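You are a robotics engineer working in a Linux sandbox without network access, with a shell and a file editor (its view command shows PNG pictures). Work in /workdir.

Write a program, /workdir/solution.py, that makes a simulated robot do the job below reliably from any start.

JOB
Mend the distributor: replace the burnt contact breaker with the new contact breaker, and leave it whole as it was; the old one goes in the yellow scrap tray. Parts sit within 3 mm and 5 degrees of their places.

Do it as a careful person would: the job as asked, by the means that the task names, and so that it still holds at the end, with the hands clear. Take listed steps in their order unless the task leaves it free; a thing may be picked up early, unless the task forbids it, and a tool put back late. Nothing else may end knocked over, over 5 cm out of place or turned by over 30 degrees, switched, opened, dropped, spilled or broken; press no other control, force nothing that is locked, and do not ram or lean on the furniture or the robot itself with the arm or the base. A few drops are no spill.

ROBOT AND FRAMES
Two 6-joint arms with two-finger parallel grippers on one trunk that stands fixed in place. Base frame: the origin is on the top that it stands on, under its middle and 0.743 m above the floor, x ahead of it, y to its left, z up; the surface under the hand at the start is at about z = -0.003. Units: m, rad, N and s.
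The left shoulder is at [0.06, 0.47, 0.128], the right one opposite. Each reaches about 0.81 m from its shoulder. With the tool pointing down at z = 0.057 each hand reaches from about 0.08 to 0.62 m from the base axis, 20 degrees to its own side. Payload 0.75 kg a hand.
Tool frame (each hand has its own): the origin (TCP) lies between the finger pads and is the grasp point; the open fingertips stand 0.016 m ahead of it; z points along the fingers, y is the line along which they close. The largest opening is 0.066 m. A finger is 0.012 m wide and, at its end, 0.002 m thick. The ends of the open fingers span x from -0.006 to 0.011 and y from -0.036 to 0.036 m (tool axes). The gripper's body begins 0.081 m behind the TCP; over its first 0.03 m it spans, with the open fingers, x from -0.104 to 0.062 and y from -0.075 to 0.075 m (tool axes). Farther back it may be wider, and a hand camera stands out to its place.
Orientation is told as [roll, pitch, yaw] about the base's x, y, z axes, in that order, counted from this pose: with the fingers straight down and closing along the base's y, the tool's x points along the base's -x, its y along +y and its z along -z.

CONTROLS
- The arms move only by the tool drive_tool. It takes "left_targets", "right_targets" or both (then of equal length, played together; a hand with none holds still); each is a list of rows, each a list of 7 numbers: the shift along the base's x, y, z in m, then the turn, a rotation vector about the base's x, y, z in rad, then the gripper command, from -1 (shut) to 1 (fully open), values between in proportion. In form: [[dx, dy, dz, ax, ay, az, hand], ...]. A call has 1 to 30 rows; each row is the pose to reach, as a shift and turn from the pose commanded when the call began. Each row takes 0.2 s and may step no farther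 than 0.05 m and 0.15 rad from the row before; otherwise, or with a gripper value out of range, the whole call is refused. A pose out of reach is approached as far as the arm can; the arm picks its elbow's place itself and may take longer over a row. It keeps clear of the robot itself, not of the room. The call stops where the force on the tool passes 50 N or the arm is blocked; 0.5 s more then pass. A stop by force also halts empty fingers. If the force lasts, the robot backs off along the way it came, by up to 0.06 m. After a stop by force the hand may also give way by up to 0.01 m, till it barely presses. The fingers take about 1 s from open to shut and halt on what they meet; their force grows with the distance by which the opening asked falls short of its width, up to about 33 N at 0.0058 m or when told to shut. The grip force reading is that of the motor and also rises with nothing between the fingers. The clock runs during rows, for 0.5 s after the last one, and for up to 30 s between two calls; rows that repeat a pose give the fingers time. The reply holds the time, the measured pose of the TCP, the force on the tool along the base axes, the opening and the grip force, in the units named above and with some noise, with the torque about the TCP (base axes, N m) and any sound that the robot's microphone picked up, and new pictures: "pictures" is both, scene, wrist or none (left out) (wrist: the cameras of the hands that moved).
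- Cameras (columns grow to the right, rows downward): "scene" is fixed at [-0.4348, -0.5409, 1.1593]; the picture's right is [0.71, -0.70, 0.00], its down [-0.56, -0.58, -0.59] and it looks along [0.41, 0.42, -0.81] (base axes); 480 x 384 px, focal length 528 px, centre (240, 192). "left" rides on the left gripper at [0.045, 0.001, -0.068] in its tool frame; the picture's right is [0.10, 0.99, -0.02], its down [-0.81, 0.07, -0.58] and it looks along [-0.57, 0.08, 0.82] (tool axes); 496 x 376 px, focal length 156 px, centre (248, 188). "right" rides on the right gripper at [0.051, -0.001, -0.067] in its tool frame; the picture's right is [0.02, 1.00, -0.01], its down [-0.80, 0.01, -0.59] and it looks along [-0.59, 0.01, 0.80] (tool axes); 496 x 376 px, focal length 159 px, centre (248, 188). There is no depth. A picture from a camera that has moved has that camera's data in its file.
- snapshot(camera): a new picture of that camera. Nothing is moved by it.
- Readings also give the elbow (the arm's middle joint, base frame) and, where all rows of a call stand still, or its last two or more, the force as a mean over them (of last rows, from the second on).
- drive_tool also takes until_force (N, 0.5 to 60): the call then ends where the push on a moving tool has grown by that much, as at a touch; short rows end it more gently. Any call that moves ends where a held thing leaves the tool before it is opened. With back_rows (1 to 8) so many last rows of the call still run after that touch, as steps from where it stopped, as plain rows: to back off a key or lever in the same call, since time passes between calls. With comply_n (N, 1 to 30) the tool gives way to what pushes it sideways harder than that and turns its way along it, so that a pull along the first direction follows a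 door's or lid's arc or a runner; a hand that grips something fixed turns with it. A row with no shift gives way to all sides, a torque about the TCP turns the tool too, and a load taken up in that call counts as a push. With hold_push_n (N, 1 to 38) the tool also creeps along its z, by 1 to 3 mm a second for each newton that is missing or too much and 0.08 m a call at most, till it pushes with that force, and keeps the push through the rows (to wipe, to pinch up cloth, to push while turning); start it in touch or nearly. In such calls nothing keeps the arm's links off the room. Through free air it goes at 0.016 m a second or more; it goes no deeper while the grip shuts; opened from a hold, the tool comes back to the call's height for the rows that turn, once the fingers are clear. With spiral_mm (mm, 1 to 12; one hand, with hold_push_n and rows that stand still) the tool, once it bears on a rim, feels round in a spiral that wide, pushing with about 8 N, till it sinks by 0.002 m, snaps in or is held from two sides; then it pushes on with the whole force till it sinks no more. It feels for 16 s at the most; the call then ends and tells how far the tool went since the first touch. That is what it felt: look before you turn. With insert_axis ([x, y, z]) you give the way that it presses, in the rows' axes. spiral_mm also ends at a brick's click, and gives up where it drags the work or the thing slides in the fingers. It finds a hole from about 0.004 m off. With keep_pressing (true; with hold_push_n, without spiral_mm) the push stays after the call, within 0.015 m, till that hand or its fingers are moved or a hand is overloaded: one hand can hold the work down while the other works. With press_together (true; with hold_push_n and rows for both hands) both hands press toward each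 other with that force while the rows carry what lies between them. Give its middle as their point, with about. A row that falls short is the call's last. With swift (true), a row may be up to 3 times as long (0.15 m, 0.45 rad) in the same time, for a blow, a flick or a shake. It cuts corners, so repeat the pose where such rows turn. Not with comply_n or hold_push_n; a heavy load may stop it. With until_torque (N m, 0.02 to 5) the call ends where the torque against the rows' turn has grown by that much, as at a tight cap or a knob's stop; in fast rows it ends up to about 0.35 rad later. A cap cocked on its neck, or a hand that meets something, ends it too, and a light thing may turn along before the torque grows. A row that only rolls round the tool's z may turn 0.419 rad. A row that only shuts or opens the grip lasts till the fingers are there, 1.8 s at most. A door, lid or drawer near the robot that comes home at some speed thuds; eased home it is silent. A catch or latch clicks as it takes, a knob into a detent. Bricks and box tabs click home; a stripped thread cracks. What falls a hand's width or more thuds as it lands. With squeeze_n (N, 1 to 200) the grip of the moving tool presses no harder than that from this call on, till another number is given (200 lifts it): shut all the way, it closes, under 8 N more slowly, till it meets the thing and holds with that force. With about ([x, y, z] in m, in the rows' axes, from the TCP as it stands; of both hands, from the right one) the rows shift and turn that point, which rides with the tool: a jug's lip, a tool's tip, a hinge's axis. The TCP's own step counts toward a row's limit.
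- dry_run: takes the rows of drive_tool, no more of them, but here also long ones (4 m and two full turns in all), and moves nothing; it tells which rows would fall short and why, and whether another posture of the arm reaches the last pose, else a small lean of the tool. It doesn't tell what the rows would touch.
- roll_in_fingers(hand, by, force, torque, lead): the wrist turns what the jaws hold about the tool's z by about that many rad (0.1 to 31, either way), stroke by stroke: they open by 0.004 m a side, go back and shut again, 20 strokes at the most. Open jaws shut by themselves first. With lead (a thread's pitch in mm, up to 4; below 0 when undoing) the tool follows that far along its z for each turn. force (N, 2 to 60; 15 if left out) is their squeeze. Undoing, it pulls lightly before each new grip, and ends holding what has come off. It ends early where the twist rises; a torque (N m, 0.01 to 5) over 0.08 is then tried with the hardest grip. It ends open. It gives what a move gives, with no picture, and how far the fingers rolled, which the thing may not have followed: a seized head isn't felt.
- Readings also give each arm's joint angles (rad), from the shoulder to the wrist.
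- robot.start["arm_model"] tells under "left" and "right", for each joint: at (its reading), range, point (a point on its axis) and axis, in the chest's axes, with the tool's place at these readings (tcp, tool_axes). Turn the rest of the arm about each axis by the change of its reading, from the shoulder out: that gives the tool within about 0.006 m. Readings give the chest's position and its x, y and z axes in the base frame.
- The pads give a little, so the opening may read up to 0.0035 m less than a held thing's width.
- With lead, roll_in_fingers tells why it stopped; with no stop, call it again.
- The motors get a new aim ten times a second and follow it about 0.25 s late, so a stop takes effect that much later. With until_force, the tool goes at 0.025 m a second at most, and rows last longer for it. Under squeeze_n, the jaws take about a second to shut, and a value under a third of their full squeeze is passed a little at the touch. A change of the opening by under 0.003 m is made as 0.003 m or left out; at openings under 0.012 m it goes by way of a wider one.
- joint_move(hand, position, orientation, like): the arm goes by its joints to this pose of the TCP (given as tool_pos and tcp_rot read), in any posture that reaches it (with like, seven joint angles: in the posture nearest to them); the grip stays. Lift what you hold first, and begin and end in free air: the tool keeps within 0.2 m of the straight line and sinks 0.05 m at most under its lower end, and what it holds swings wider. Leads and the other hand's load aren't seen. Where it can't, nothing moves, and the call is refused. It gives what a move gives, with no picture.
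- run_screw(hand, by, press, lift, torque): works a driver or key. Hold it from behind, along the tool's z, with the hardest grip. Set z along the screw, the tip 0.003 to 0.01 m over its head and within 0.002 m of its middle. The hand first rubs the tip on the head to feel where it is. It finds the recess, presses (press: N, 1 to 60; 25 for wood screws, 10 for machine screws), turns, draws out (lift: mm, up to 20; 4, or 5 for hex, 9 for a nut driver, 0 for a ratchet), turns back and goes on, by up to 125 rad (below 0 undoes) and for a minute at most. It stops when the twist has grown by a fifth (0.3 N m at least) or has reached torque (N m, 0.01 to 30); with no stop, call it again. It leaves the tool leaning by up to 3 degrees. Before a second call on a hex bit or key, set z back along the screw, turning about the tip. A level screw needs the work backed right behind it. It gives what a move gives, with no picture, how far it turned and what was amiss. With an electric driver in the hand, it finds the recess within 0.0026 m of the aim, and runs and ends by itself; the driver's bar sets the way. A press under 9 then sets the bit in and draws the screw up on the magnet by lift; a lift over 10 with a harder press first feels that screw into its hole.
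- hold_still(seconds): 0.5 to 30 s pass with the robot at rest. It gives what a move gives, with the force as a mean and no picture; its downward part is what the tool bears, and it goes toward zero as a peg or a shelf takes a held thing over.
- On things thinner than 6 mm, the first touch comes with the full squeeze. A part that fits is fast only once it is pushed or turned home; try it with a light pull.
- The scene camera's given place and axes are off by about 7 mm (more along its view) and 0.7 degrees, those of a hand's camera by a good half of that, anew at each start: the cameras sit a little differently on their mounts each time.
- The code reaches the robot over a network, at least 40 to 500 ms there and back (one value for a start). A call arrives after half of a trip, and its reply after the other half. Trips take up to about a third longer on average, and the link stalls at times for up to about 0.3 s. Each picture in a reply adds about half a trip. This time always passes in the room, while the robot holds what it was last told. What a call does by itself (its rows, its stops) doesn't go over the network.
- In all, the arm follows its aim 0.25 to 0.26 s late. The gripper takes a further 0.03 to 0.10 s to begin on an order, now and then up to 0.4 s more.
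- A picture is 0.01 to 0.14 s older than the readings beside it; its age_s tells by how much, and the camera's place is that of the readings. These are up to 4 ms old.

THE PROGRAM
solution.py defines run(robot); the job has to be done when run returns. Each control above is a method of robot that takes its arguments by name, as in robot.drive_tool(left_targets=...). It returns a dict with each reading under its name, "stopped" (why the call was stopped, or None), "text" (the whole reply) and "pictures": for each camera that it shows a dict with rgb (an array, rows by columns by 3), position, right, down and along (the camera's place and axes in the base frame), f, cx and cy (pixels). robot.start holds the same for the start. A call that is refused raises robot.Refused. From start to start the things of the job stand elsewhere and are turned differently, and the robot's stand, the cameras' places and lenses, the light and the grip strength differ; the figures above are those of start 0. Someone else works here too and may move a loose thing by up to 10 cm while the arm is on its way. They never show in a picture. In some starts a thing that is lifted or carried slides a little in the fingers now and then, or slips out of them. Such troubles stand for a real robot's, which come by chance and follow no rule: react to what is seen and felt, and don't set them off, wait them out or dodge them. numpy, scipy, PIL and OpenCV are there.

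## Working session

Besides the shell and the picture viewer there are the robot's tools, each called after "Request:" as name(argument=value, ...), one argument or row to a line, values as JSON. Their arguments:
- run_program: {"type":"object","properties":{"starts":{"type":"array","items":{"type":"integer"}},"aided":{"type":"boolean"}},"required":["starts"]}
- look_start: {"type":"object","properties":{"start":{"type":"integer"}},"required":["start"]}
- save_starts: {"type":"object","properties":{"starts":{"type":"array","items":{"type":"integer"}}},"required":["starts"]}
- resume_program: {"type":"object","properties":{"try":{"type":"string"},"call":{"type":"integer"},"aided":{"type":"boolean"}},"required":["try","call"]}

Start 0 reads:
time_s: 0.0
left_tool_pos: [0.2755, 0.0862, 0.3116]
left_tcp_rot: [0.014, 0.007, -0.007]
left_contact_force: [0.6, -0.2, 0.7]
left_moment: [0.04, 0.06, 0.0]
left_gripper_width: 0.066
left_finger_force: 0.0
left_joint angles: [1.059, 0.407, 0.0, 0.712, 0.0, 2.039, 1.052]
left_elbow: [0.145, 0.319, 0.38]
right_tool_pos: [0.2559, -0.1322, 0.3116]
right_tcp_rot: [-0.012, 0.007, 0.004]
right_contact_force: [-0.3, 0.0, -0.2]
right_moment: [-0.01, 0.06, 0.01]
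right_gripper_width: 0.066
right_finger_force: 0.1
right_joint angles: [1.044, 0.171, 0.0, 1.066, 0.002, 1.918, 1.04]
right_elbow: [0.115, -0.3751, 0.4141]
chest position: [0.0, -0.0, 0.1279]
chest axes: [[1.0, -0.0003, 0.0], [0.0003, 1.0, 0.0], [0.0, 0.0, 1.0]]
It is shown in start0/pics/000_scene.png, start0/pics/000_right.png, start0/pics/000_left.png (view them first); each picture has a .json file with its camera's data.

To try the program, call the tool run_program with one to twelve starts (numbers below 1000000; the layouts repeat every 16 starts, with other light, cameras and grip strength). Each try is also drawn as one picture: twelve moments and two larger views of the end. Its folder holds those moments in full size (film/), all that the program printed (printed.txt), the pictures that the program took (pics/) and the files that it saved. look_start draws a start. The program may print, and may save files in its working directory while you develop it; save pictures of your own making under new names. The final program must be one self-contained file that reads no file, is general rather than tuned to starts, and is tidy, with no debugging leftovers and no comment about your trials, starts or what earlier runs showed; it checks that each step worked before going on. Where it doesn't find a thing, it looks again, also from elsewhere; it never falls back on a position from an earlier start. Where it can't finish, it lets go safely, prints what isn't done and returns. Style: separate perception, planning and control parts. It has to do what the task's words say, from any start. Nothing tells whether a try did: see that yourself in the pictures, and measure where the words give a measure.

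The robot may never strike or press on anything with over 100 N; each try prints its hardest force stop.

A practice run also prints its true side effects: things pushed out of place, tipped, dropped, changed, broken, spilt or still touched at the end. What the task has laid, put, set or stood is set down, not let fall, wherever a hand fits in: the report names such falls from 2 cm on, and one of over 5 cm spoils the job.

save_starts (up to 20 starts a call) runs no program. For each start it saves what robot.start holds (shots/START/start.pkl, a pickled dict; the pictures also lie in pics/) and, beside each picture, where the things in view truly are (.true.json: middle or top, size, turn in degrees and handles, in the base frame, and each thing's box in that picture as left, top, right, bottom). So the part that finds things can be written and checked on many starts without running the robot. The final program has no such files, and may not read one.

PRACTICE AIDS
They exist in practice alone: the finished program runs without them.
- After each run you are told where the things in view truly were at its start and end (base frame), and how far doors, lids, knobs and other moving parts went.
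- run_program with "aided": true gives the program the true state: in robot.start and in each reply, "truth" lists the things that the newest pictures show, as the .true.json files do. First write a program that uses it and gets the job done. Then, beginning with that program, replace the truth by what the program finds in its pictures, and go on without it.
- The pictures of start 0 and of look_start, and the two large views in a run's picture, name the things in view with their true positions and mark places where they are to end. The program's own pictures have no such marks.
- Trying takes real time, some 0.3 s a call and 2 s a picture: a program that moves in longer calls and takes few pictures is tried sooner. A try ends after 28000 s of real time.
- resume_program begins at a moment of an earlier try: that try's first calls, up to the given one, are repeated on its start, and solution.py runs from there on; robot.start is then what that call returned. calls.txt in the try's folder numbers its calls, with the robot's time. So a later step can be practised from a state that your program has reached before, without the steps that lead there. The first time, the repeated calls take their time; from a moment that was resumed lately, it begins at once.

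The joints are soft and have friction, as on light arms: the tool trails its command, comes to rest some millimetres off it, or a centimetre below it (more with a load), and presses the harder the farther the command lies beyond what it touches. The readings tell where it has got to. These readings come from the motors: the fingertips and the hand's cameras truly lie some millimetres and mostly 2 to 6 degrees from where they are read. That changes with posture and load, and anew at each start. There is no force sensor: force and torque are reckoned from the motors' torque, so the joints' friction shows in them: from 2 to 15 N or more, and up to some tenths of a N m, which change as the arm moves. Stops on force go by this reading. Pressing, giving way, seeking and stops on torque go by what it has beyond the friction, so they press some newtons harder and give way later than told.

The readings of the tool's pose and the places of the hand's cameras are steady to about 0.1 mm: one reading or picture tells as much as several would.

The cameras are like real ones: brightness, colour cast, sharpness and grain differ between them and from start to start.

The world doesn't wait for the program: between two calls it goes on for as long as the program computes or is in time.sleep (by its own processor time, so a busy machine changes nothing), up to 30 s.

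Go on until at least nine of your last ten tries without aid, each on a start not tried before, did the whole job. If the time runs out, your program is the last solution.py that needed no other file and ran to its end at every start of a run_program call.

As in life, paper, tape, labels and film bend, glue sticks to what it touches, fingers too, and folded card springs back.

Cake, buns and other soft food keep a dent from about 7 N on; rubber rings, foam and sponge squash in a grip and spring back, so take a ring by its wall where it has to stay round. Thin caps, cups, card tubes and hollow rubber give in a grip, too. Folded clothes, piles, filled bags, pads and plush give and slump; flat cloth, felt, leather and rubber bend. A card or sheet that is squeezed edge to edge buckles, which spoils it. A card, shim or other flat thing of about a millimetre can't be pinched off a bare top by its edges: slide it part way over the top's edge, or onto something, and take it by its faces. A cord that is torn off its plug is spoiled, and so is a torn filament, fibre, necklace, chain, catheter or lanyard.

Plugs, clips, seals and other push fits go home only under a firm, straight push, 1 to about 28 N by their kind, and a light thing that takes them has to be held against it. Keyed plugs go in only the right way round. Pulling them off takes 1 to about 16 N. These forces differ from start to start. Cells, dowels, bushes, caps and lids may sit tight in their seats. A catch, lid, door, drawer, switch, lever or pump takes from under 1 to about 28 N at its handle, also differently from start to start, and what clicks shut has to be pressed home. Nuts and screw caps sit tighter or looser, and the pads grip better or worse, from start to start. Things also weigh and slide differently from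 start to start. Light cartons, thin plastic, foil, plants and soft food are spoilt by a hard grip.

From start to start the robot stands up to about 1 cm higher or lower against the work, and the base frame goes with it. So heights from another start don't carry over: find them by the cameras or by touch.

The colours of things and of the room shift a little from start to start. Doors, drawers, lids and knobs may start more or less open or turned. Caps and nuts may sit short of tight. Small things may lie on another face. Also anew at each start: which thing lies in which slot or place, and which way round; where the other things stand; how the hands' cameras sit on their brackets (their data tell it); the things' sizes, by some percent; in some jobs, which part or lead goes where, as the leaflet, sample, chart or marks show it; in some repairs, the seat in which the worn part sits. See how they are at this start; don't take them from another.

```bash
cd /workdir && ls -laR . | head -50 && for f in start0/pics/*.json; do echo $f; cat $f; echo; done; nproc; python3 -c "import cv2, scipy, numpy; print(cv2.__version__, scipy.__version__, numpy.__version__)"
```

```text
.:
total 16
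drwxr-xr-x  4 agent agent 4096 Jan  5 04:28 .
drwxr-xr-x 22 root  root  4096 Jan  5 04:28 ..
drwxr-xr-x  2 agent agent 4096 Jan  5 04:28 pics
drwxr-xr-x  3 agent agent 4096 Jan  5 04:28 start0

./pics:
total 8
drwxr-xr-x 2 agent agent 4096 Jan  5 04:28 .
drwxr-xr-x 4 agent agent 4096 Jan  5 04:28 ..

./start0:
total 12
drwxr-xr-x 3 agent agent 4096 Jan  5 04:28 .
drwxr-xr-x 4 agent agent 4096 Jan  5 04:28 ..
drwxr-xr-x 2 agent agent 4096 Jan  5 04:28 pics

./start0/pics:
total 892
drwxr-xr-x 2 agent agent   4096 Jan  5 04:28 .
drwxr-xr-x 3 agent agent   4096 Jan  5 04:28 ..
-rw-r--r-- 1 agent agent    192 Jan  1  1970 000_left.json
-rw-r--r-- 1 agent agent 271300 Jan  1  1970 000_left.png
-rw-r--r-- 1 agent agent    198 Jan  1  1970 000_right.json
-rw-r--r-- 1 agent agent 304268 Jan  1  1970 000_right.png
-rw-r--r-- 1 agent agent    199 Jan  1  1970 000_scene.json
-rw-r--r-- 1 agent agent 309490 Jan  1  1970 000_scene.png
start0/pics/000_left.json
{"position": [0.23, 0.0868, 0.3801], "right": [-0.093, 0.995, 0.0364], "down": [0.8179, 0.0555, 0.5726], "along": [0.5677, 0.083, -0.819], "f": 156.4, "cx": 248.0, "cy": 188.0, "age_s": 0.045}
start0/pics/000_right.json
{"position": [0.2062, -0.1345, 0.3789], "right": [-0.0191, 0.9998, -0.0058], "down": [0.8086, 0.0188, 0.588], "along": [0.588, 0.0065, -0.8088], "f": 158.8, "cx": 248.0, "cy": 188.0, "age_s": 0.049}
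start0/pics/000_scene.json
{"position": [-0.4348, -0.5409, 1.1593], "right": [0.7136, -0.7006, 0.0], "down": [-0.5646, -0.5751, -0.592], "along": [0.4147, 0.4225, -0.8059], "f": 527.5, "cx": 240.0, "cy": 192.0, "age_s": 0.057}
2
4.12.0 1.16.1 2.3.5
```

View /workdir/start0/pics/000_scene.png

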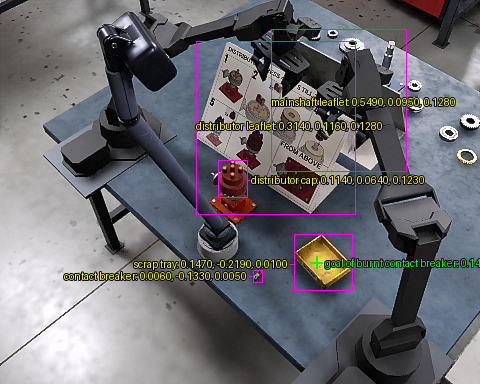

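View /workdir/start0/pics/000_right.png

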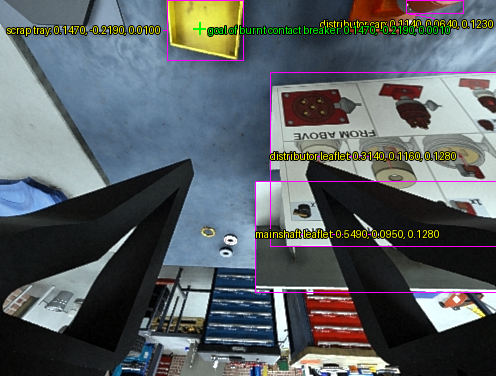

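View /workdir/start0/pics/000_left.png

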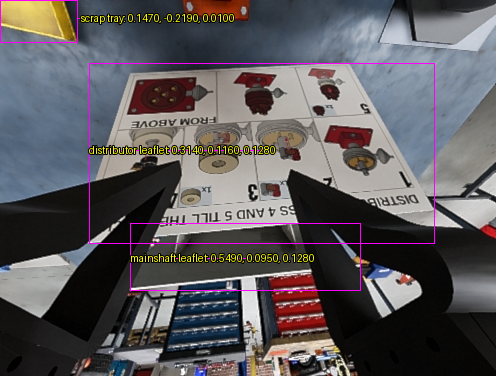

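Request:
save_starts(
  starts=[0,1,2,3,4,5,6,7,8,9,10,11,12,13,14,15],
)

```text
shots/0: start.pkl, pics/000_scene.true.json, pics/000_right.true.json, pics/000_left.true.json
shots/1: start.pkl, pics/000_scene.true.json, pics/000_right.true.json, pics/000_left.true.json
shots/2: start.pkl, pics/000_scene.true.json, pics/000_right.true.json, pics/000_left.true.json
shots/3: start.pkl, pics/000_scene.true.json, pics/000_right.true.json, pics/000_left.true.json
shots/4: start.pkl, pics/000_scene.true.json, pics/000_right.true.json, pics/000_left.true.json
shots/5: start.pkl, pics/000_scene.true.json, pics/000_right.true.json, pics/000_left.true.json
shots/6: start.pkl, pics/000_scene.true.json, pics/000_right.true.json, pics/000_left.true.json
shots/7: start.pkl, pics/000_scene.true.json, pics/000_right.true.json, pics/000_left.true.json
shots/8: start.pkl, pics/000_scene.true.json, pics/000_right.true.json, pics/000_left.true.json
shots/9: start.pkl, pics/000_scene.true.json, pics/000_right.true.json, pics/000_left.true.json
shots/10: start.pkl, pics/000_scene.true.json, pics/000_right.true.json, pics/000_left.true.json
shots/11: start.pkl, pics/000_scene.true.json, pics/000_right.true.json, pics/000_left.true.json
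shots/12: start.pkl, pics/000_scene.true.json, pics/000_right.true.json, pics/000_left.true.json
shots/13: start.pkl, pics/000_scene.true.json, pics/000_right.true.json, pics/000_left.true.json
shots/14: start.pkl, pics/000_scene.true.json, pics/000_right.true.json, pics/000_left.true.json
shots/15: start.pkl, pics/000_scene.true.json, pics/000_right.true.json, pics/000_left.true.json
```

```bash
cd /workdir && ls -R . | head -80
```

```text
.:
pics
shots
start0

./pics:

./shots:
0
1
10
11
12
13
14
15
2
3
4
5
6
7
8
9

./shots/0:
pics
start.pkl

./shots/0/pics:
000_left.json
000_left.png
000_left.true.json
000_right.json
000_right.png
000_right.true.json
000_scene.json
000_scene.png
000_scene.true.json

./shots/1:
pics
start.pkl

./shots/1/pics:
000_left.json
000_left.png
000_left.true.json
000_right.json
000_right.png
000_right.true.json
000_scene.json
000_scene.png
000_scene.true.json

./shots/10:
pics
start.pkl

./shots/10/pics:
000_left.json
000_left.png
000_left.true.json
000_right.json
000_right.png
000_right.true.json
000_scene.json
000_scene.png
000_scene.true.json

./shots/11:
pics
start.pkl

./shots/11/pics:
000_left.json
000_left.png
000_left.true.json
000_right.json
000_right.png
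```

```bash
cd /workdir && cat shots/0/pics/000_scene.true.json; echo; python3 -c "
import pickle
d=pickle.load(open('shots/0/start.pkl','rb'))
for k,v in d.items():
    if k=='pictures':
        for c,p in v.items(): print(c,{a:(b if a!='rgb' else b.shape) for a,b in p.items()})
    else: print(k,':',v)
"
```

```text
{"time_s": 0.0, "things": [{"name": "contact breaker", "centre": [0.006, -0.133, 0.005], "size": [0.026, 0.012, 0.017], "yaw": -175.0, "tilt": 0, "foot_top_z": [-0.003, 0.013], "box": [253, 270, 262, 282]}, {"name": "distributor cap", "centre": [0.114, 0.064, 0.123], "size": [0.075, 0.075, 0.078], "yaw": -89.0, "tilt": 0, "foot_top_z": [0.084, 0.163], "box": [218, 160, 247, 197]}, {"name": "yellow scrap tray", "top": [0.147, -0.219, 0.001], "size": [0.102, 0.078], "yaw": -98.0}, {"name": "distributor leaflet", "centre": [0.314, 0.116, 0.128], "size": [0.416, 0.191, 0.263], "yaw": -85.0, "tilt": 0, "foot_top_z": [-0.003, 0.259], "box": [196, 41, 355, 214]}, {"name": "scrap tray", "centre": [0.147, -0.219, 0.01], "size": [0.111, 0.088, 0.026], "yaw": -98.0, "tilt": 0, "foot_top_z": [-0.003, 0.023], "box": [294, 234, 352, 290]}, {"name": "mainshaft leaflet", "centre": [0.549, 0.095, 0.128], "size": [0.416, 0.191, 0.263], "yaw": 95.0, "tilt": 0, "foot_top_z": [-0.003, 0.259], "box": [271, 29, 406, 171]}]}
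stopped : None
text : time_s: 0.0
left_tool_pos: [0.2755, 0.0862, 0.3116]
left_tcp_rot: [0.014, 0.007, -0.007]
left_contact_force: [0.6, -0.2, 0.7]
left_moment: [0.04, 0.06, 0.0]
left_gripper_width: 0.066
left_finger_force: 0.0
left_joint angles: [1.059, 0.407, 0.0, 0.712, 0.0, 2.039, 1.052]
left_elbow: [0.145, 0.319, 0.38]
right_tool_pos: [0.2559, -0.1322, 0.3116]
right_tcp_rot: [-0.012, 0.007, 0.004]
right_contact_force: [-0.3, 0.0, -0.2]
right_moment: [-0.01, 0.06, 0.01]
right_gripper_width: 0.066
right_finger_force: 0.1
right_joint angles: [1.044, 0.171, 0.0, 1.066, 0.002, 1.918, 1.04]
right_elbow: [0.115, -0.3751, 0.4141]
chest position: [0.0, -0.0, 0.1279]
chest axes: [[1.0, -0.0003, 0.0], [0.0003, 1.0, 0.0], [0.0, 0.0, 1.0]]
time_s : 0.0
left_tool_pos : [0.2755, 0.0862, 0.3116]
left_tcp_rot : [0.014, 0.007, -0.007]
left_contact_force : [0.6, -0.2, 0.7]
left_moment : [0.04, 0.06, 0.0]
left_gripper_width : 0.066
left_finger_force : 0.0
left_joint angles : [1.059, 0.407, 0.0, 0.712, 0.0, 2.039, 1.052]
left_elbow : [0.145, 0.319, 0.38]
right_tool_pos : [0.2559, -0.1322, 0.3116]
right_tcp_rot : [-0.012, 0.007, 0.004]
right_contact_force : [-0.3, 0.0, -0.2]
right_moment : [-0.01, 0.06, 0.01]
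right_gripper_width : 0.066
right_finger_force : 0.1
right_joint angles : [1.044, 0.171, 0.0, 1.066, 0.002, 1.918, 1.04]
right_elbow : [0.115, -0.3751, 0.4141]
chest position : [0.0, -0.0, 0.1279]
chest axes : [[1.0, -0.0003, 0.0], [0.0003, 1.0, 0.0], [0.0, 0.0, 1.0]]
scene {'position': array([-0.4348, -0.5409,  1.1593]), 'right': array([ 0.7136, -0.7006,  0.    ]), 'down': array([-0.5646, -0.5751, -0.592 ]), 'along': array([ 0.4147,  0.4225, -0.8059]), 'f': 527.5, 'cx': 240.0, 'cy': 192.0, 'age_s': 0.057, 'rgb': (384, 480, 3)}
right {'position': array([ 0.2062, -0.1345,  0.3789]), 'right': array([-0.0191,  0.9998, -0.0058]), 'down': array([0.8086, 0.0188, 0.588 ]), 'along': array([ 0.588 ,  0.0065, -0.8088]), 'f': 158.8, 'cx': 248.0, 'cy': 188.0, 'age_s': 0.049, 'rgb': (376, 496, 3)}
left {'position': array([0.23  , 0.0868, 0.3801]), 'right': array([-0.093 ,  0.995 ,  0.0364]), 'down': array([0.8179, 0.0555, 0.5726]), 'along': array([ 0.5677,  0.083 , -0.819 ]), 'f': 156.4, 'cx': 248.0, 'cy': 188.0, 'age_s': 0.045, 'rgb': (376, 496, 3)}
arm_model : {'left': {'at': [1.05941, 0.40666, 0.0, 0.71157, 0.00052, 2.03907, 1.05261], 'range': [[-3.05433, 3.05433], [-1.81514, 1.22173], [0.0, 0.0], [0.03491, 3.10669], [-3.05433, 3.05433], [-1.8326, 2.19911], [-3.05433, 3.05433]], 'point': [[0.06, 0.47, -0.048], [0.06, 0.47, 0.0], [0.06, 0.47, 0.0], [0.1448, 0.3188, 0.252], [0.2329, 0.1619, 0.3394], [0.2769, 0.0835, 0.3832], [0.276, 0.0849, 0.2784]], 'axis': [[0.0, 0.0, -1.0], [0.8721, 0.4894, 0.0], [0.0, 0.0, 0.0], [0.8721, 0.4894, 0.0], [-0.4401, 0.7843, -0.4372], [0.8722, 0.4891, -0.0005], [0.0081, -0.0135, 0.9999]], 'slides': [False, False, False, False, False, False, False], 'tcp': [0.2753, 0.0862, 0.1834], 'tool_axes': [[-1.0, 0.0062, 0.0074], [0.0063, 0.9999, 0.0134], [-0.0073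, 0.0134, -0.9999]]}, 'right': {'at': [1.04458, 0.17122, 0.0, 1.06709, 0.00122, 1.91812, 1.03952], 'range': [[-3.05433, 3.05433], [-1.81514, 1.22173], [0.0, 0.0], [0.03491, 3.10669], [-3.05433, 3.05433], [-1.8326, 2.19911], [-3.05433, 3.05433]], 'point': [[0.06, -0.47, -0.048], [0.06, -0.47, 0.0], [0.06, -0.47, 0.0], [0.1151, -0.3751, 0.2855], [0.2101, -0.2116, 0.3508], [0.2576, -0.1299, 0.3834], [0.2567, -0.1312, 0.2787]], 'axis': [[0.0, 0.0, 1.0], [-0.8647, 0.5023, 0.0], [0.0, 0.0, 0.0], [-0.8647, 0.5023, 0.0], [0.4748, 0.8173, 0.3264], [-0.8649, 0.502, 0.0012], [-0.0085, -0.0121, -0.9999]], 'slides': [False, False, False, False, False, False, False], 'tcp': [0.256, -0.1323, 0.1837], 'tool_axes': [[-1.0, -0.0045, 0.0077], [-0.0046, 0.9999, -0.0121], [-0.0077, -0.0121, -0.9999]]}}
```

```bash
cd /workdir && mkdir -p view && python3 -c "
import json
from PIL import Image
for s in range(16):
    t=json.load(open(f'shots/{s}/pics/000_scene.true.json'))
    print(s, json.load(open(f'shots/{s}/pics/000_scene.json'))['position'])
    for x in (t if isinstance(t,list) else t['things']): print('   ',x)
for k in range(4):
    W=Image.new('RGB',(1920,1536))
    for i in range(4):
        W.paste(Image.open(f'shots/{k*4+i}/pics/000_scene.png').resize((960,768),Image.LANCZOS),((i%2)*960,(i//2)*768))
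    W.save(f'view/sc{k}.png')
"
```

```text
0 [-0.4348, -0.5409, 1.1593]
    {'name': 'contact breaker', 'centre': [0.006, -0.133, 0.005], 'size': [0.026, 0.012, 0.017], 'yaw': -175.0, 'tilt': 0, 'foot_top_z': [-0.003, 0.013], 'box': [253, 270, 262, 282]}
    {'name': 'distributor cap', 'centre': [0.114, 0.064, 0.123], 'size': [0.075, 0.075, 0.078], 'yaw': -89.0, 'tilt': 0, 'foot_top_z': [0.084, 0.163], 'box': [218, 160, 247, 197]}
    {'name': 'yellow scrap tray', 'top': [0.147, -0.219, 0.001], 'size': [0.102, 0.078], 'yaw': -98.0}
    {'name': 'distributor leaflet', 'centre': [0.314, 0.116, 0.128], 'size': [0.416, 0.191, 0.263], 'yaw': -85.0, 'tilt': 0, 'foot_top_z': [-0.003, 0.259], 'box': [196, 41, 355, 214]}
    {'name': 'scrap tray', 'centre': [0.147, -0.219, 0.01], 'size': [0.111, 0.088, 0.026], 'yaw': -98.0, 'tilt': 0, 'foot_top_z': [-0.003, 0.023], 'box': [294, 234, 352, 290]}
    {'name': 'mainshaft leaflet', 'centre': [0.549, 0.095, 0.128], 'size': [0.416, 0.191, 0.263], 'yaw': 95.0, 'tilt': 0, 'foot_top_z': [-0.003, 0.259], 'box': [271, 29, 406, 171]}
1 [-0.2877, -0.3848, 0.9641]
    {'name': 'contact breaker', 'centre': [0.014, -0.219, 0.002], 'size': [0.028, 0.013, 0.018], 'yaw': 69.0, 'tilt': 0, 'foot_top_z': [-0.007, 0.012], 'box': [255, 281, 263, 292]}
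    {'name': 'distributor cap', 'centre': [0.148, 0.026, 0.132], 'size': [0.082, 0.082, 0.085], 'yaw': -91.0, 'tilt': 0, 'foot_top_z': [0.089, 0.174], 'box': [203, 171, 230, 205]}
    {'name': 'yellow scrap tray', 'top': [0.179, -0.251, -0.002], 'size': [0.111, 0.084], 'yaw': -103.0}
    {'name': 'scrap tray', 'centre': [0.179, -0.251, 0.007], 'size': [0.121, 0.094, 0.027], 'yaw': -103.0, 'tilt': 0, 'foot_top_z': [-0.007, 0.02], 'box': [273, 223, 326, 273]}
    {'name': 'distributor leaflet', 'centre': [0.359, 0.054, 0.121], 'size': [0.404, 0.185, 0.255], 'yaw': -87.0, 'tilt': 0, 'foot_top_z': [-0.007, 0.249], 'box': [187, 77, 321, 209]}
2 [-0.4505, -0.5107, 0.7202]
    {'name': 'contact breaker', 'centre': [0.016, -0.123, 0.002], 'size': [0.029, 0.013, 0.018], 'yaw': 135.0, 'tilt': 0, 'foot_top_z': [-0.007, 0.012], 'box': [256, 327, 273, 339]}
    {'name': 'distributor cap', 'centre': [0.137, 0.08, 0.132], 'size': [0.082, 0.082, 0.086], 'yaw': -85.0, 'tilt': 0, 'foot_top_z': [0.089, 0.175], 'box': [209, 173, 250, 226]}
    {'name': 'yellow scrap tray', 'top': [0.157, -0.193, -0.002], 'size': [0.11, 0.08], 'yaw': -99.0}
    {'name': 'distributor leaflet', 'centre': [0.349, 0.066, 0.118], 'size': [0.396, 0.182, 0.25], 'yaw': -92.0, 'tilt': 0, 'foot_top_z': [-0.007, 0.244], 'box': [213, 78, 407, 270]}
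    {'name': 'scrap tray', 'centre': [0.157, -0.193, 0.007], 'size': [0.12, 0.09, 0.027], 'yaw': -99.0, 'tilt': 0, 'foot_top_z': [-0.007, 0.02], 'box': [304, 275, 389, 347]}
    {'name': 'mainshaft leaflet', 'centre': [0.558, 0.135, 0.118], 'size': [0.396, 0.182, 0.25], 'yaw': 88.0, 'tilt': 0, 'foot_top_z': [-0.007, 0.244], 'box': [263, 57, 415, 211]}
3 [-0.214, -0.5221, 0.9212]
    {'name': 'contact breaker', 'centre': [0.018, -0.106, 0.007], 'size': [0.028, 0.012, 0.018], 'yaw': -134.0, 'tilt': 0, 'foot_top_z': [-0.002, 0.016], 'box': [216, 290, 222, 304]}
    {'name': 'distributor cap', 'centre': [0.12, -0.028, 0.134], 'size': [0.08, 0.08, 0.084], 'yaw': -89.0, 'tilt': 0, 'foot_top_z': [0.092, 0.176], 'box': [217, 206, 249, 247]}
    {'name': 'yellow scrap tray', 'top': [0.166, -0.285, 0.002], 'size': [0.118, 0.08], 'yaw': -95.0}
    {'name': 'scrap tray', 'centre': [0.166, -0.285, 0.01], 'size': [0.129, 0.09, 0.024], 'yaw': -95.0, 'tilt': 0, 'foot_top_z': [-0.002, 0.022], 'box': [284, 285, 351, 355]}
    {'name': 'mainshaft leaflet', 'centre': [0.553, -0.057, 0.136], 'size': [0.435, 0.2, 0.275], 'yaw': 88.0, 'tilt': 0, 'foot_top_z': [-0.002, 0.273], 'box': [305, 78, 442, 254]}
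4 [-0.5067, -0.3023, 0.7946]
    {'name': 'contact breaker', 'centre': [0.047, 0.082, 0.01], 'size': [0.03, 0.013, 0.019], 'yaw': 55.0, 'tilt': 0, 'foot_top_z': [0.0, 0.019], 'box': [204, 250, 214, 266]}
    {'name': 'distributor cap', 'centre': [0.114, 0.022, 0.147], 'size': [0.087, 0.087, 0.091], 'yaw': -92.0, 'tilt': 0, 'foot_top_z': [0.101, 0.192], 'box': [227, 180, 268, 232]}
    {'name': 'yellow scrap tray', 'top': [0.036, -0.207, 0.004], 'size': [0.106, 0.084], 'yaw': -77.0}
    {'name': 'distributor leaflet', 'centre': [0.304, 0.024, 0.135], 'size': [0.427, 0.196, 0.27], 'yaw': -99.0, 'tilt': 0, 'foot_top_z': [0.0, 0.27], 'box': [198, 68, 394, 263]}
    {'name': 'mainshaft leaflet', 'centre': [0.55, 0.011, 0.135], 'size': [0.427, 0.196, 0.27], 'yaw': 88.0, 'tilt': 0, 'foot_top_z': [0.0, 0.27], 'box': [248, 50, 414, 193]}
    {'name': 'scrap tray', 'centre': [0.036, -0.207, 0.012], 'size': [0.116, 0.094, 0.024], 'yaw': -77.0, 'tilt': 0, 'foot_top_z': [0.0, 0.024], 'box': [298, 287, 365, 346]}
5 [-0.224, -0.3566, 0.9592]
    {'name': 'contact breaker', 'centre': [0.208, -0.047, 0.008], 'size': [0.03, 0.013, 0.019], 'yaw': 27.0, 'tilt': 0, 'foot_top_z': [-0.001, 0.018], 'box': [266, 234, 273, 247]}
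    {'name': 'distributor cap', 'centre': [0.135, 0.011, 0.144], 'size': [0.086, 0.086, 0.09], 'yaw': -86.0, 'tilt': 0, 'foot_top_z': [0.099, 0.189], 'box': [216, 199, 251, 242]}
    {'name': 'yellow scrap tray', 'top': [0.193, -0.262, 0.003], 'size': [0.113, 0.075], 'yaw': -93.0}
    {'name': 'distributor leaflet', 'centre': [0.345, -0.002, 0.128], 'size': [0.409, 0.188, 0.259], 'yaw': -88.0, 'tilt': 0, 'foot_top_z': [-0.001, 0.257], 'box': [213, 90, 387, 266]}
    {'name': 'scrap tray', 'centre': [0.193, -0.262, 0.012], 'size': [0.124, 0.085, 0.027], 'yaw': -93.0, 'tilt': 0, 'foot_top_z': [-0.001, 0.025], 'box': [302, 267, 366, 329]}
6 [-0.4824, -0.4923, 1.1728]
    {'name': 'distributor cap', 'centre': [0.143, 0.056, 0.14], 'size': [0.084, 0.084, 0.088], 'yaw': -90.0, 'tilt': 0, 'foot_top_z': [0.096, 0.183], 'box': [226, 166, 258, 207]}
    {'name': 'yellow scrap tray', 'top': [0.139, -0.22, 0.002], 'size': [0.11, 0.08], 'yaw': -91.0}
    {'name': 'distributor leaflet', 'centre': [0.336, 0.087, 0.122], 'size': [0.395, 0.181, 0.25], 'yaw': -95.0, 'tilt': 0, 'foot_top_z': [-0.002, 0.247], 'box': [210, 66, 358, 228]}
    {'name': 'scrap tray', 'centre': [0.139, -0.22, 0.01], 'size': [0.12, 0.09, 0.025], 'yaw': -91.0, 'tilt': 0, 'foot_top_z': [-0.002, 0.023], 'box': [294, 248, 356, 305]}
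    {'name': 'mainshaft leaflet', 'centre': [0.606, 0.055, 0.122], 'size': [0.395, 0.181, 0.25], 'yaw': 91.0, 'tilt': 0, 'foot_top_z': [-0.002, 0.247], 'box': [286, 41, 412, 173]}
7 [-0.38, 0.5525, 1.1244]
    {'name': 'contact breaker', 'centre': [0.171, 0.11, 0.003], 'size': [0.028, 0.012, 0.018], 'yaw': -116.0, 'tilt': 0, 'foot_top_z': [-0.006, 0.012], 'box': [196, 298, 207, 308]}
    {'name': 'distributor cap', 'centre': [0.096, 0.056, 0.13], 'size': [0.081, 0.081, 0.084], 'yaw': -90.0, 'tilt': 0, 'foot_top_z': [0.088, 0.172], 'box': [221, 258, 255, 301]}
    {'name': 'yellow scrap tray', 'top': [0.131, -0.111, -0.001], 'size': [0.108, 0.079], 'yaw': -3.0}
    {'name': 'distributor leaflet', 'centre': [0.314, -0.004, 0.126], 'size': [0.416, 0.191, 0.263], 'yaw': -91.0, 'tilt': 0, 'foot_top_z': [-0.006, 0.257], 'box': [101, 127, 272, 317]}
    {'name': 'mainshaft leaflet', 'centre': [0.532, 0.053, 0.126], 'size': [0.416, 0.191, 0.263], 'yaw': 90.0, 'tilt': 0, 'foot_top_z': [-0.006, 0.257], 'box': [45, 119, 187, 280]}
8 [-0.2616, -0.4074, 0.7845]
    {'name': 'contact breaker', 'centre': [0.192, -0.02, 0.0], 'size': [0.028, 0.013, 0.018], 'yaw': 101.0, 'tilt': 0, 'foot_top_z': [-0.009, 0.009], 'box': [299, 257, 313, 272]}
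    {'name': 'distributor cap', 'centre': [0.13, 0.079, 0.128], 'size': [0.081, 0.081, 0.085], 'yaw': -90.0, 'tilt': 0, 'foot_top_z': [0.086, 0.17], 'box': [224, 177, 269, 235]}
    {'name': 'yellow scrap tray', 'top': [0.162, -0.17, -0.005], 'size': [0.118, 0.086], 'yaw': -97.0}
    {'name': 'distributor leaflet', 'centre': [0.354, 0.081, 0.122], 'size': [0.416, 0.191, 0.263], 'yaw': -90.0, 'tilt': 0, 'foot_top_z': [-0.009, 0.254], 'box': [233, 37, 452, 286]}
    {'name': 'scrap tray', 'centre': [0.162, -0.17, 0.003], 'size': [0.129, 0.097, 0.025], 'yaw': -97.0, 'tilt': 0, 'foot_top_z': [-0.009, 0.015], 'box': [308, 286, 405, 380]}
    {'name': 'mainshaft leaflet', 'centre': [0.573, 0.06, 0.122], 'size': [0.416, 0.191, 0.263], 'yaw': 90.0, 'tilt': 0, 'foot_top_z': [-0.009, 0.254], 'box': [335, 23, 476, 229]}
9 [-0.31, 0.7037, 0.738]
    {'name': 'contact breaker', 'centre': [0.185, 0.156, 0.004], 'size': [0.027, 0.012, 0.017], 'yaw': -152.0, 'tilt': 0, 'foot_top_z': [-0.005, 0.012], 'box': [198, 295, 210, 304]}
    {'name': 'distributor cap', 'centre': [0.112, 0.074, 0.125], 'size': [0.077, 0.077, 0.08], 'yaw': -95.0, 'tilt': 0, 'foot_top_z': [0.085, 0.165], 'box': [235, 234, 268, 278]}
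10 [-0.2865, -0.388, 0.8726]
    {'name': 'contact breaker', 'centre': [0.134, -0.15, 0.005], 'size': [0.027, 0.012, 0.017], 'yaw': 138.0, 'tilt': 0, 'foot_top_z': [-0.004, 0.013], 'box': [267, 293, 280, 302]}
    {'name': 'distributor cap', 'centre': [0.116, 0.023, 0.126], 'size': [0.077, 0.077, 0.08], 'yaw': -92.0, 'tilt': 0, 'foot_top_z': [0.086, 0.167], 'box': [190, 210, 225, 254]}
    {'name': 'yellow scrap tray', 'top': [0.134, -0.244, 0.0], 'size': [0.108, 0.085], 'yaw': -94.0}
    {'name': 'distributor leaflet', 'centre': [0.318, -0.11, 0.119], 'size': [0.389, 0.179, 0.246], 'yaw': -99.0, 'tilt': 0, 'foot_top_z': [-0.004, 0.242], 'box': [226, 112, 414, 315]}
    {'name': 'scrap tray', 'centre': [0.134, -0.244, 0.009], 'size': [0.118, 0.096, 0.025], 'yaw': -94.0, 'tilt': 0, 'foot_top_z': [-0.004, 0.021], 'box': [274, 288, 347, 360]}
11 [-0.329, 0.2857, 0.7971]
    {'name': 'contact breaker', 'centre': [0.086, -0.093, -0.001], 'size': [0.027, 0.012, 0.018], 'yaw': 46.0, 'tilt': 0, 'foot_top_z': [-0.009, 0.008], 'box': [253, 256, 263, 266]}
    {'name': 'distributor cap', 'centre': [0.121, 0.077, 0.124], 'size': [0.079, 0.079, 0.082], 'yaw': -88.0, 'tilt': 0, 'foot_top_z': [0.083, 0.165], 'box': [140, 230, 191, 292]}
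    {'name': 'yellow scrap tray', 'top': [0.162, -0.193, -0.006], 'size': [0.117, 0.079], 'yaw': -92.0}
    {'name': 'distributor leaflet', 'centre': [0.326, -0.011, 0.129], 'size': [0.439, 0.201, 0.277], 'yaw': -83.0, 'tilt': 0, 'foot_top_z': [-0.009, 0.268], 'box': [0, 32, 263, 308]}
    {'name': 'scrap tray', 'centre': [0.162, -0.193, 0.003], 'size': [0.128, 0.089, 0.024], 'yaw': -92.0, 'tilt': 0, 'foot_top_z': [-0.009, 0.015], 'box': [235, 178, 305, 243]}
    {'name': 'mainshaft leaflet', 'centre': [0.557, 0.091, 0.129], 'size': [0.439, 0.201, 0.277], 'yaw': 92.0, 'tilt': 0, 'foot_top_z': [-0.009, 0.268], 'box': [0, 30, 132, 234]}
12 [-0.3318, 0.3975, 0.8382]
    {'name': 'contact breaker', 'centre': [0.142, 0.019, 0.0], 'size': [0.027, 0.012, 0.017], 'yaw': -73.0, 'tilt': 0, 'foot_top_z': [-0.009, 0.008]}
    {'name': 'distributor cap', 'centre': [0.083, 0.066, 0.122], 'size': [0.078, 0.078, 0.081], 'yaw': -87.0, 'tilt': 0, 'foot_top_z': [0.082, 0.163], 'box': [187, 199, 227, 249]}
    {'name': 'distributor leaflet', 'centre': [0.273, 0.213, 0.116], 'size': [0.396, 0.181, 0.25], 'yaw': -85.0, 'tilt': 0, 'foot_top_z': [-0.009, 0.241], 'box': [0, 98, 193, 336]}
    {'name': 'mainshaft leaflet', 'centre': [0.529, 0.103, 0.116], 'size': [0.396, 0.181, 0.25], 'yaw': 75.0, 'tilt': 0, 'foot_top_z': [-0.009, 0.241], 'box': [0, 60, 167, 182]}
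    {'name': 'scrap tray', 'centre': [0.077, -0.185, 0.004], 'size': [0.124, 0.087, 0.026], 'yaw': -117.0, 'tilt': 0, 'foot_top_z': [-0.009, 0.016], 'box': [261, 173, 325, 211]}
13 [-0.2381, 0.4821, 0.8431]
    {'name': 'contact breaker', 'centre': [0.076, -0.092, 0.001], 'size': [0.027, 0.012, 0.017], 'yaw': -20.0, 'tilt': 0, 'foot_top_z': [-0.008, 0.009], 'box': [268, 221, 278, 235]}
    {'name': 'distributor cap', 'centre': [0.143, 0.07, 0.122], 'size': [0.077, 0.077, 0.081], 'yaw': -95.0, 'tilt': 0, 'foot_top_z': [0.082, 0.163], 'box': [174, 205, 217, 259]}
    {'name': 'yellow scrap tray', 'top': [0.087, -0.174, -0.004], 'size': [0.106, 0.085], 'yaw': 10.0}
    {'name': 'distributor leaflet', 'centre': [0.369, 0.166, 0.119], 'size': [0.404, 0.185, 0.255], 'yaw': -93.0, 'tilt': 0, 'foot_top_z': [-0.008, 0.247], 'box': [5, 87, 181, 351]}
    {'name': 'scrap tray', 'centre': [0.087, -0.174, 0.004], 'size': [0.116, 0.096, 0.025], 'yaw': 10.0, 'tilt': 0, 'foot_top_z': [-0.008, 0.017], 'box': [255, 173, 318, 223]}
    {'name': 'mainshaft leaflet', 'centre': [0.578, 0.032, 0.119], 'size': [0.404, 0.185, 0.255], 'yaw': 85.0, 'tilt': 0, 'foot_top_z': [-0.008, 0.247], 'box': [25, 41, 150, 143]}
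14 [-0.2925, -0.5494, 0.7589]
    {'name': 'contact breaker', 'centre': [0.07, -0.075, 0.004], 'size': [0.027, 0.012, 0.017], 'yaw': 112.0, 'tilt': 0, 'foot_top_z': [-0.005, 0.012], 'box': [237, 286, 249, 299]}
    {'name': 'distributor cap', 'centre': [0.123, 0.04, 0.125], 'size': [0.077, 0.077, 0.08], 'yaw': -91.0, 'tilt': 0, 'foot_top_z': [0.085, 0.165], 'box': [213, 187, 249, 233]}
    {'name': 'yellow scrap tray', 'top': [0.154, -0.236, -0.001], 'size': [0.114, 0.08], 'yaw': -102.0}
    {'name': 'scrap tray', 'centre': [0.154, -0.236, 0.007], 'size': [0.124, 0.09, 0.024], 'yaw': -102.0, 'tilt': 0, 'foot_top_z': [-0.005, 0.019], 'box': [293, 290, 370, 364]}
    {'name': 'distributor leaflet', 'centre': [0.306, 0.073, 0.123], 'size': [0.405, 0.186, 0.256], 'yaw': -97.0, 'tilt': 0, 'foot_top_z': [-0.005, 0.251], 'box': [213, 78, 377, 280]}
    {'name': 'mainshaft leaflet', 'centre': [0.559, 0.031, 0.123], 'size': [0.405, 0.186, 0.256], 'yaw': 89.0, 'tilt': 0, 'foot_top_z': [-0.005, 0.251], 'box': [309, 70, 442, 240]}
15 [-0.3284, 0.6132, 0.7589]
    {'name': 'contact breaker', 'centre': [0.091, 0.214, 0.007], 'size': [0.027, 0.012, 0.017], 'yaw': 105.0, 'tilt': 0, 'foot_top_z': [-0.002, 0.016], 'box': [146, 337, 157, 355]}
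    {'name': 'distributor cap', 'centre': [0.1, 0.064, 0.129], 'size': [0.078, 0.078, 0.081], 'yaw': -85.0, 'tilt': 0, 'foot_top_z': [0.089, 0.17], 'box': [172, 222, 212, 274]}
    {'name': 'distributor leaflet', 'centre': [0.323, 0.048, 0.131], 'size': [0.42, 0.192, 0.265], 'yaw': -85.0, 'tilt': 0, 'foot_top_z': [-0.002, 0.263], 'box': [0, 98, 201, 335]}
```

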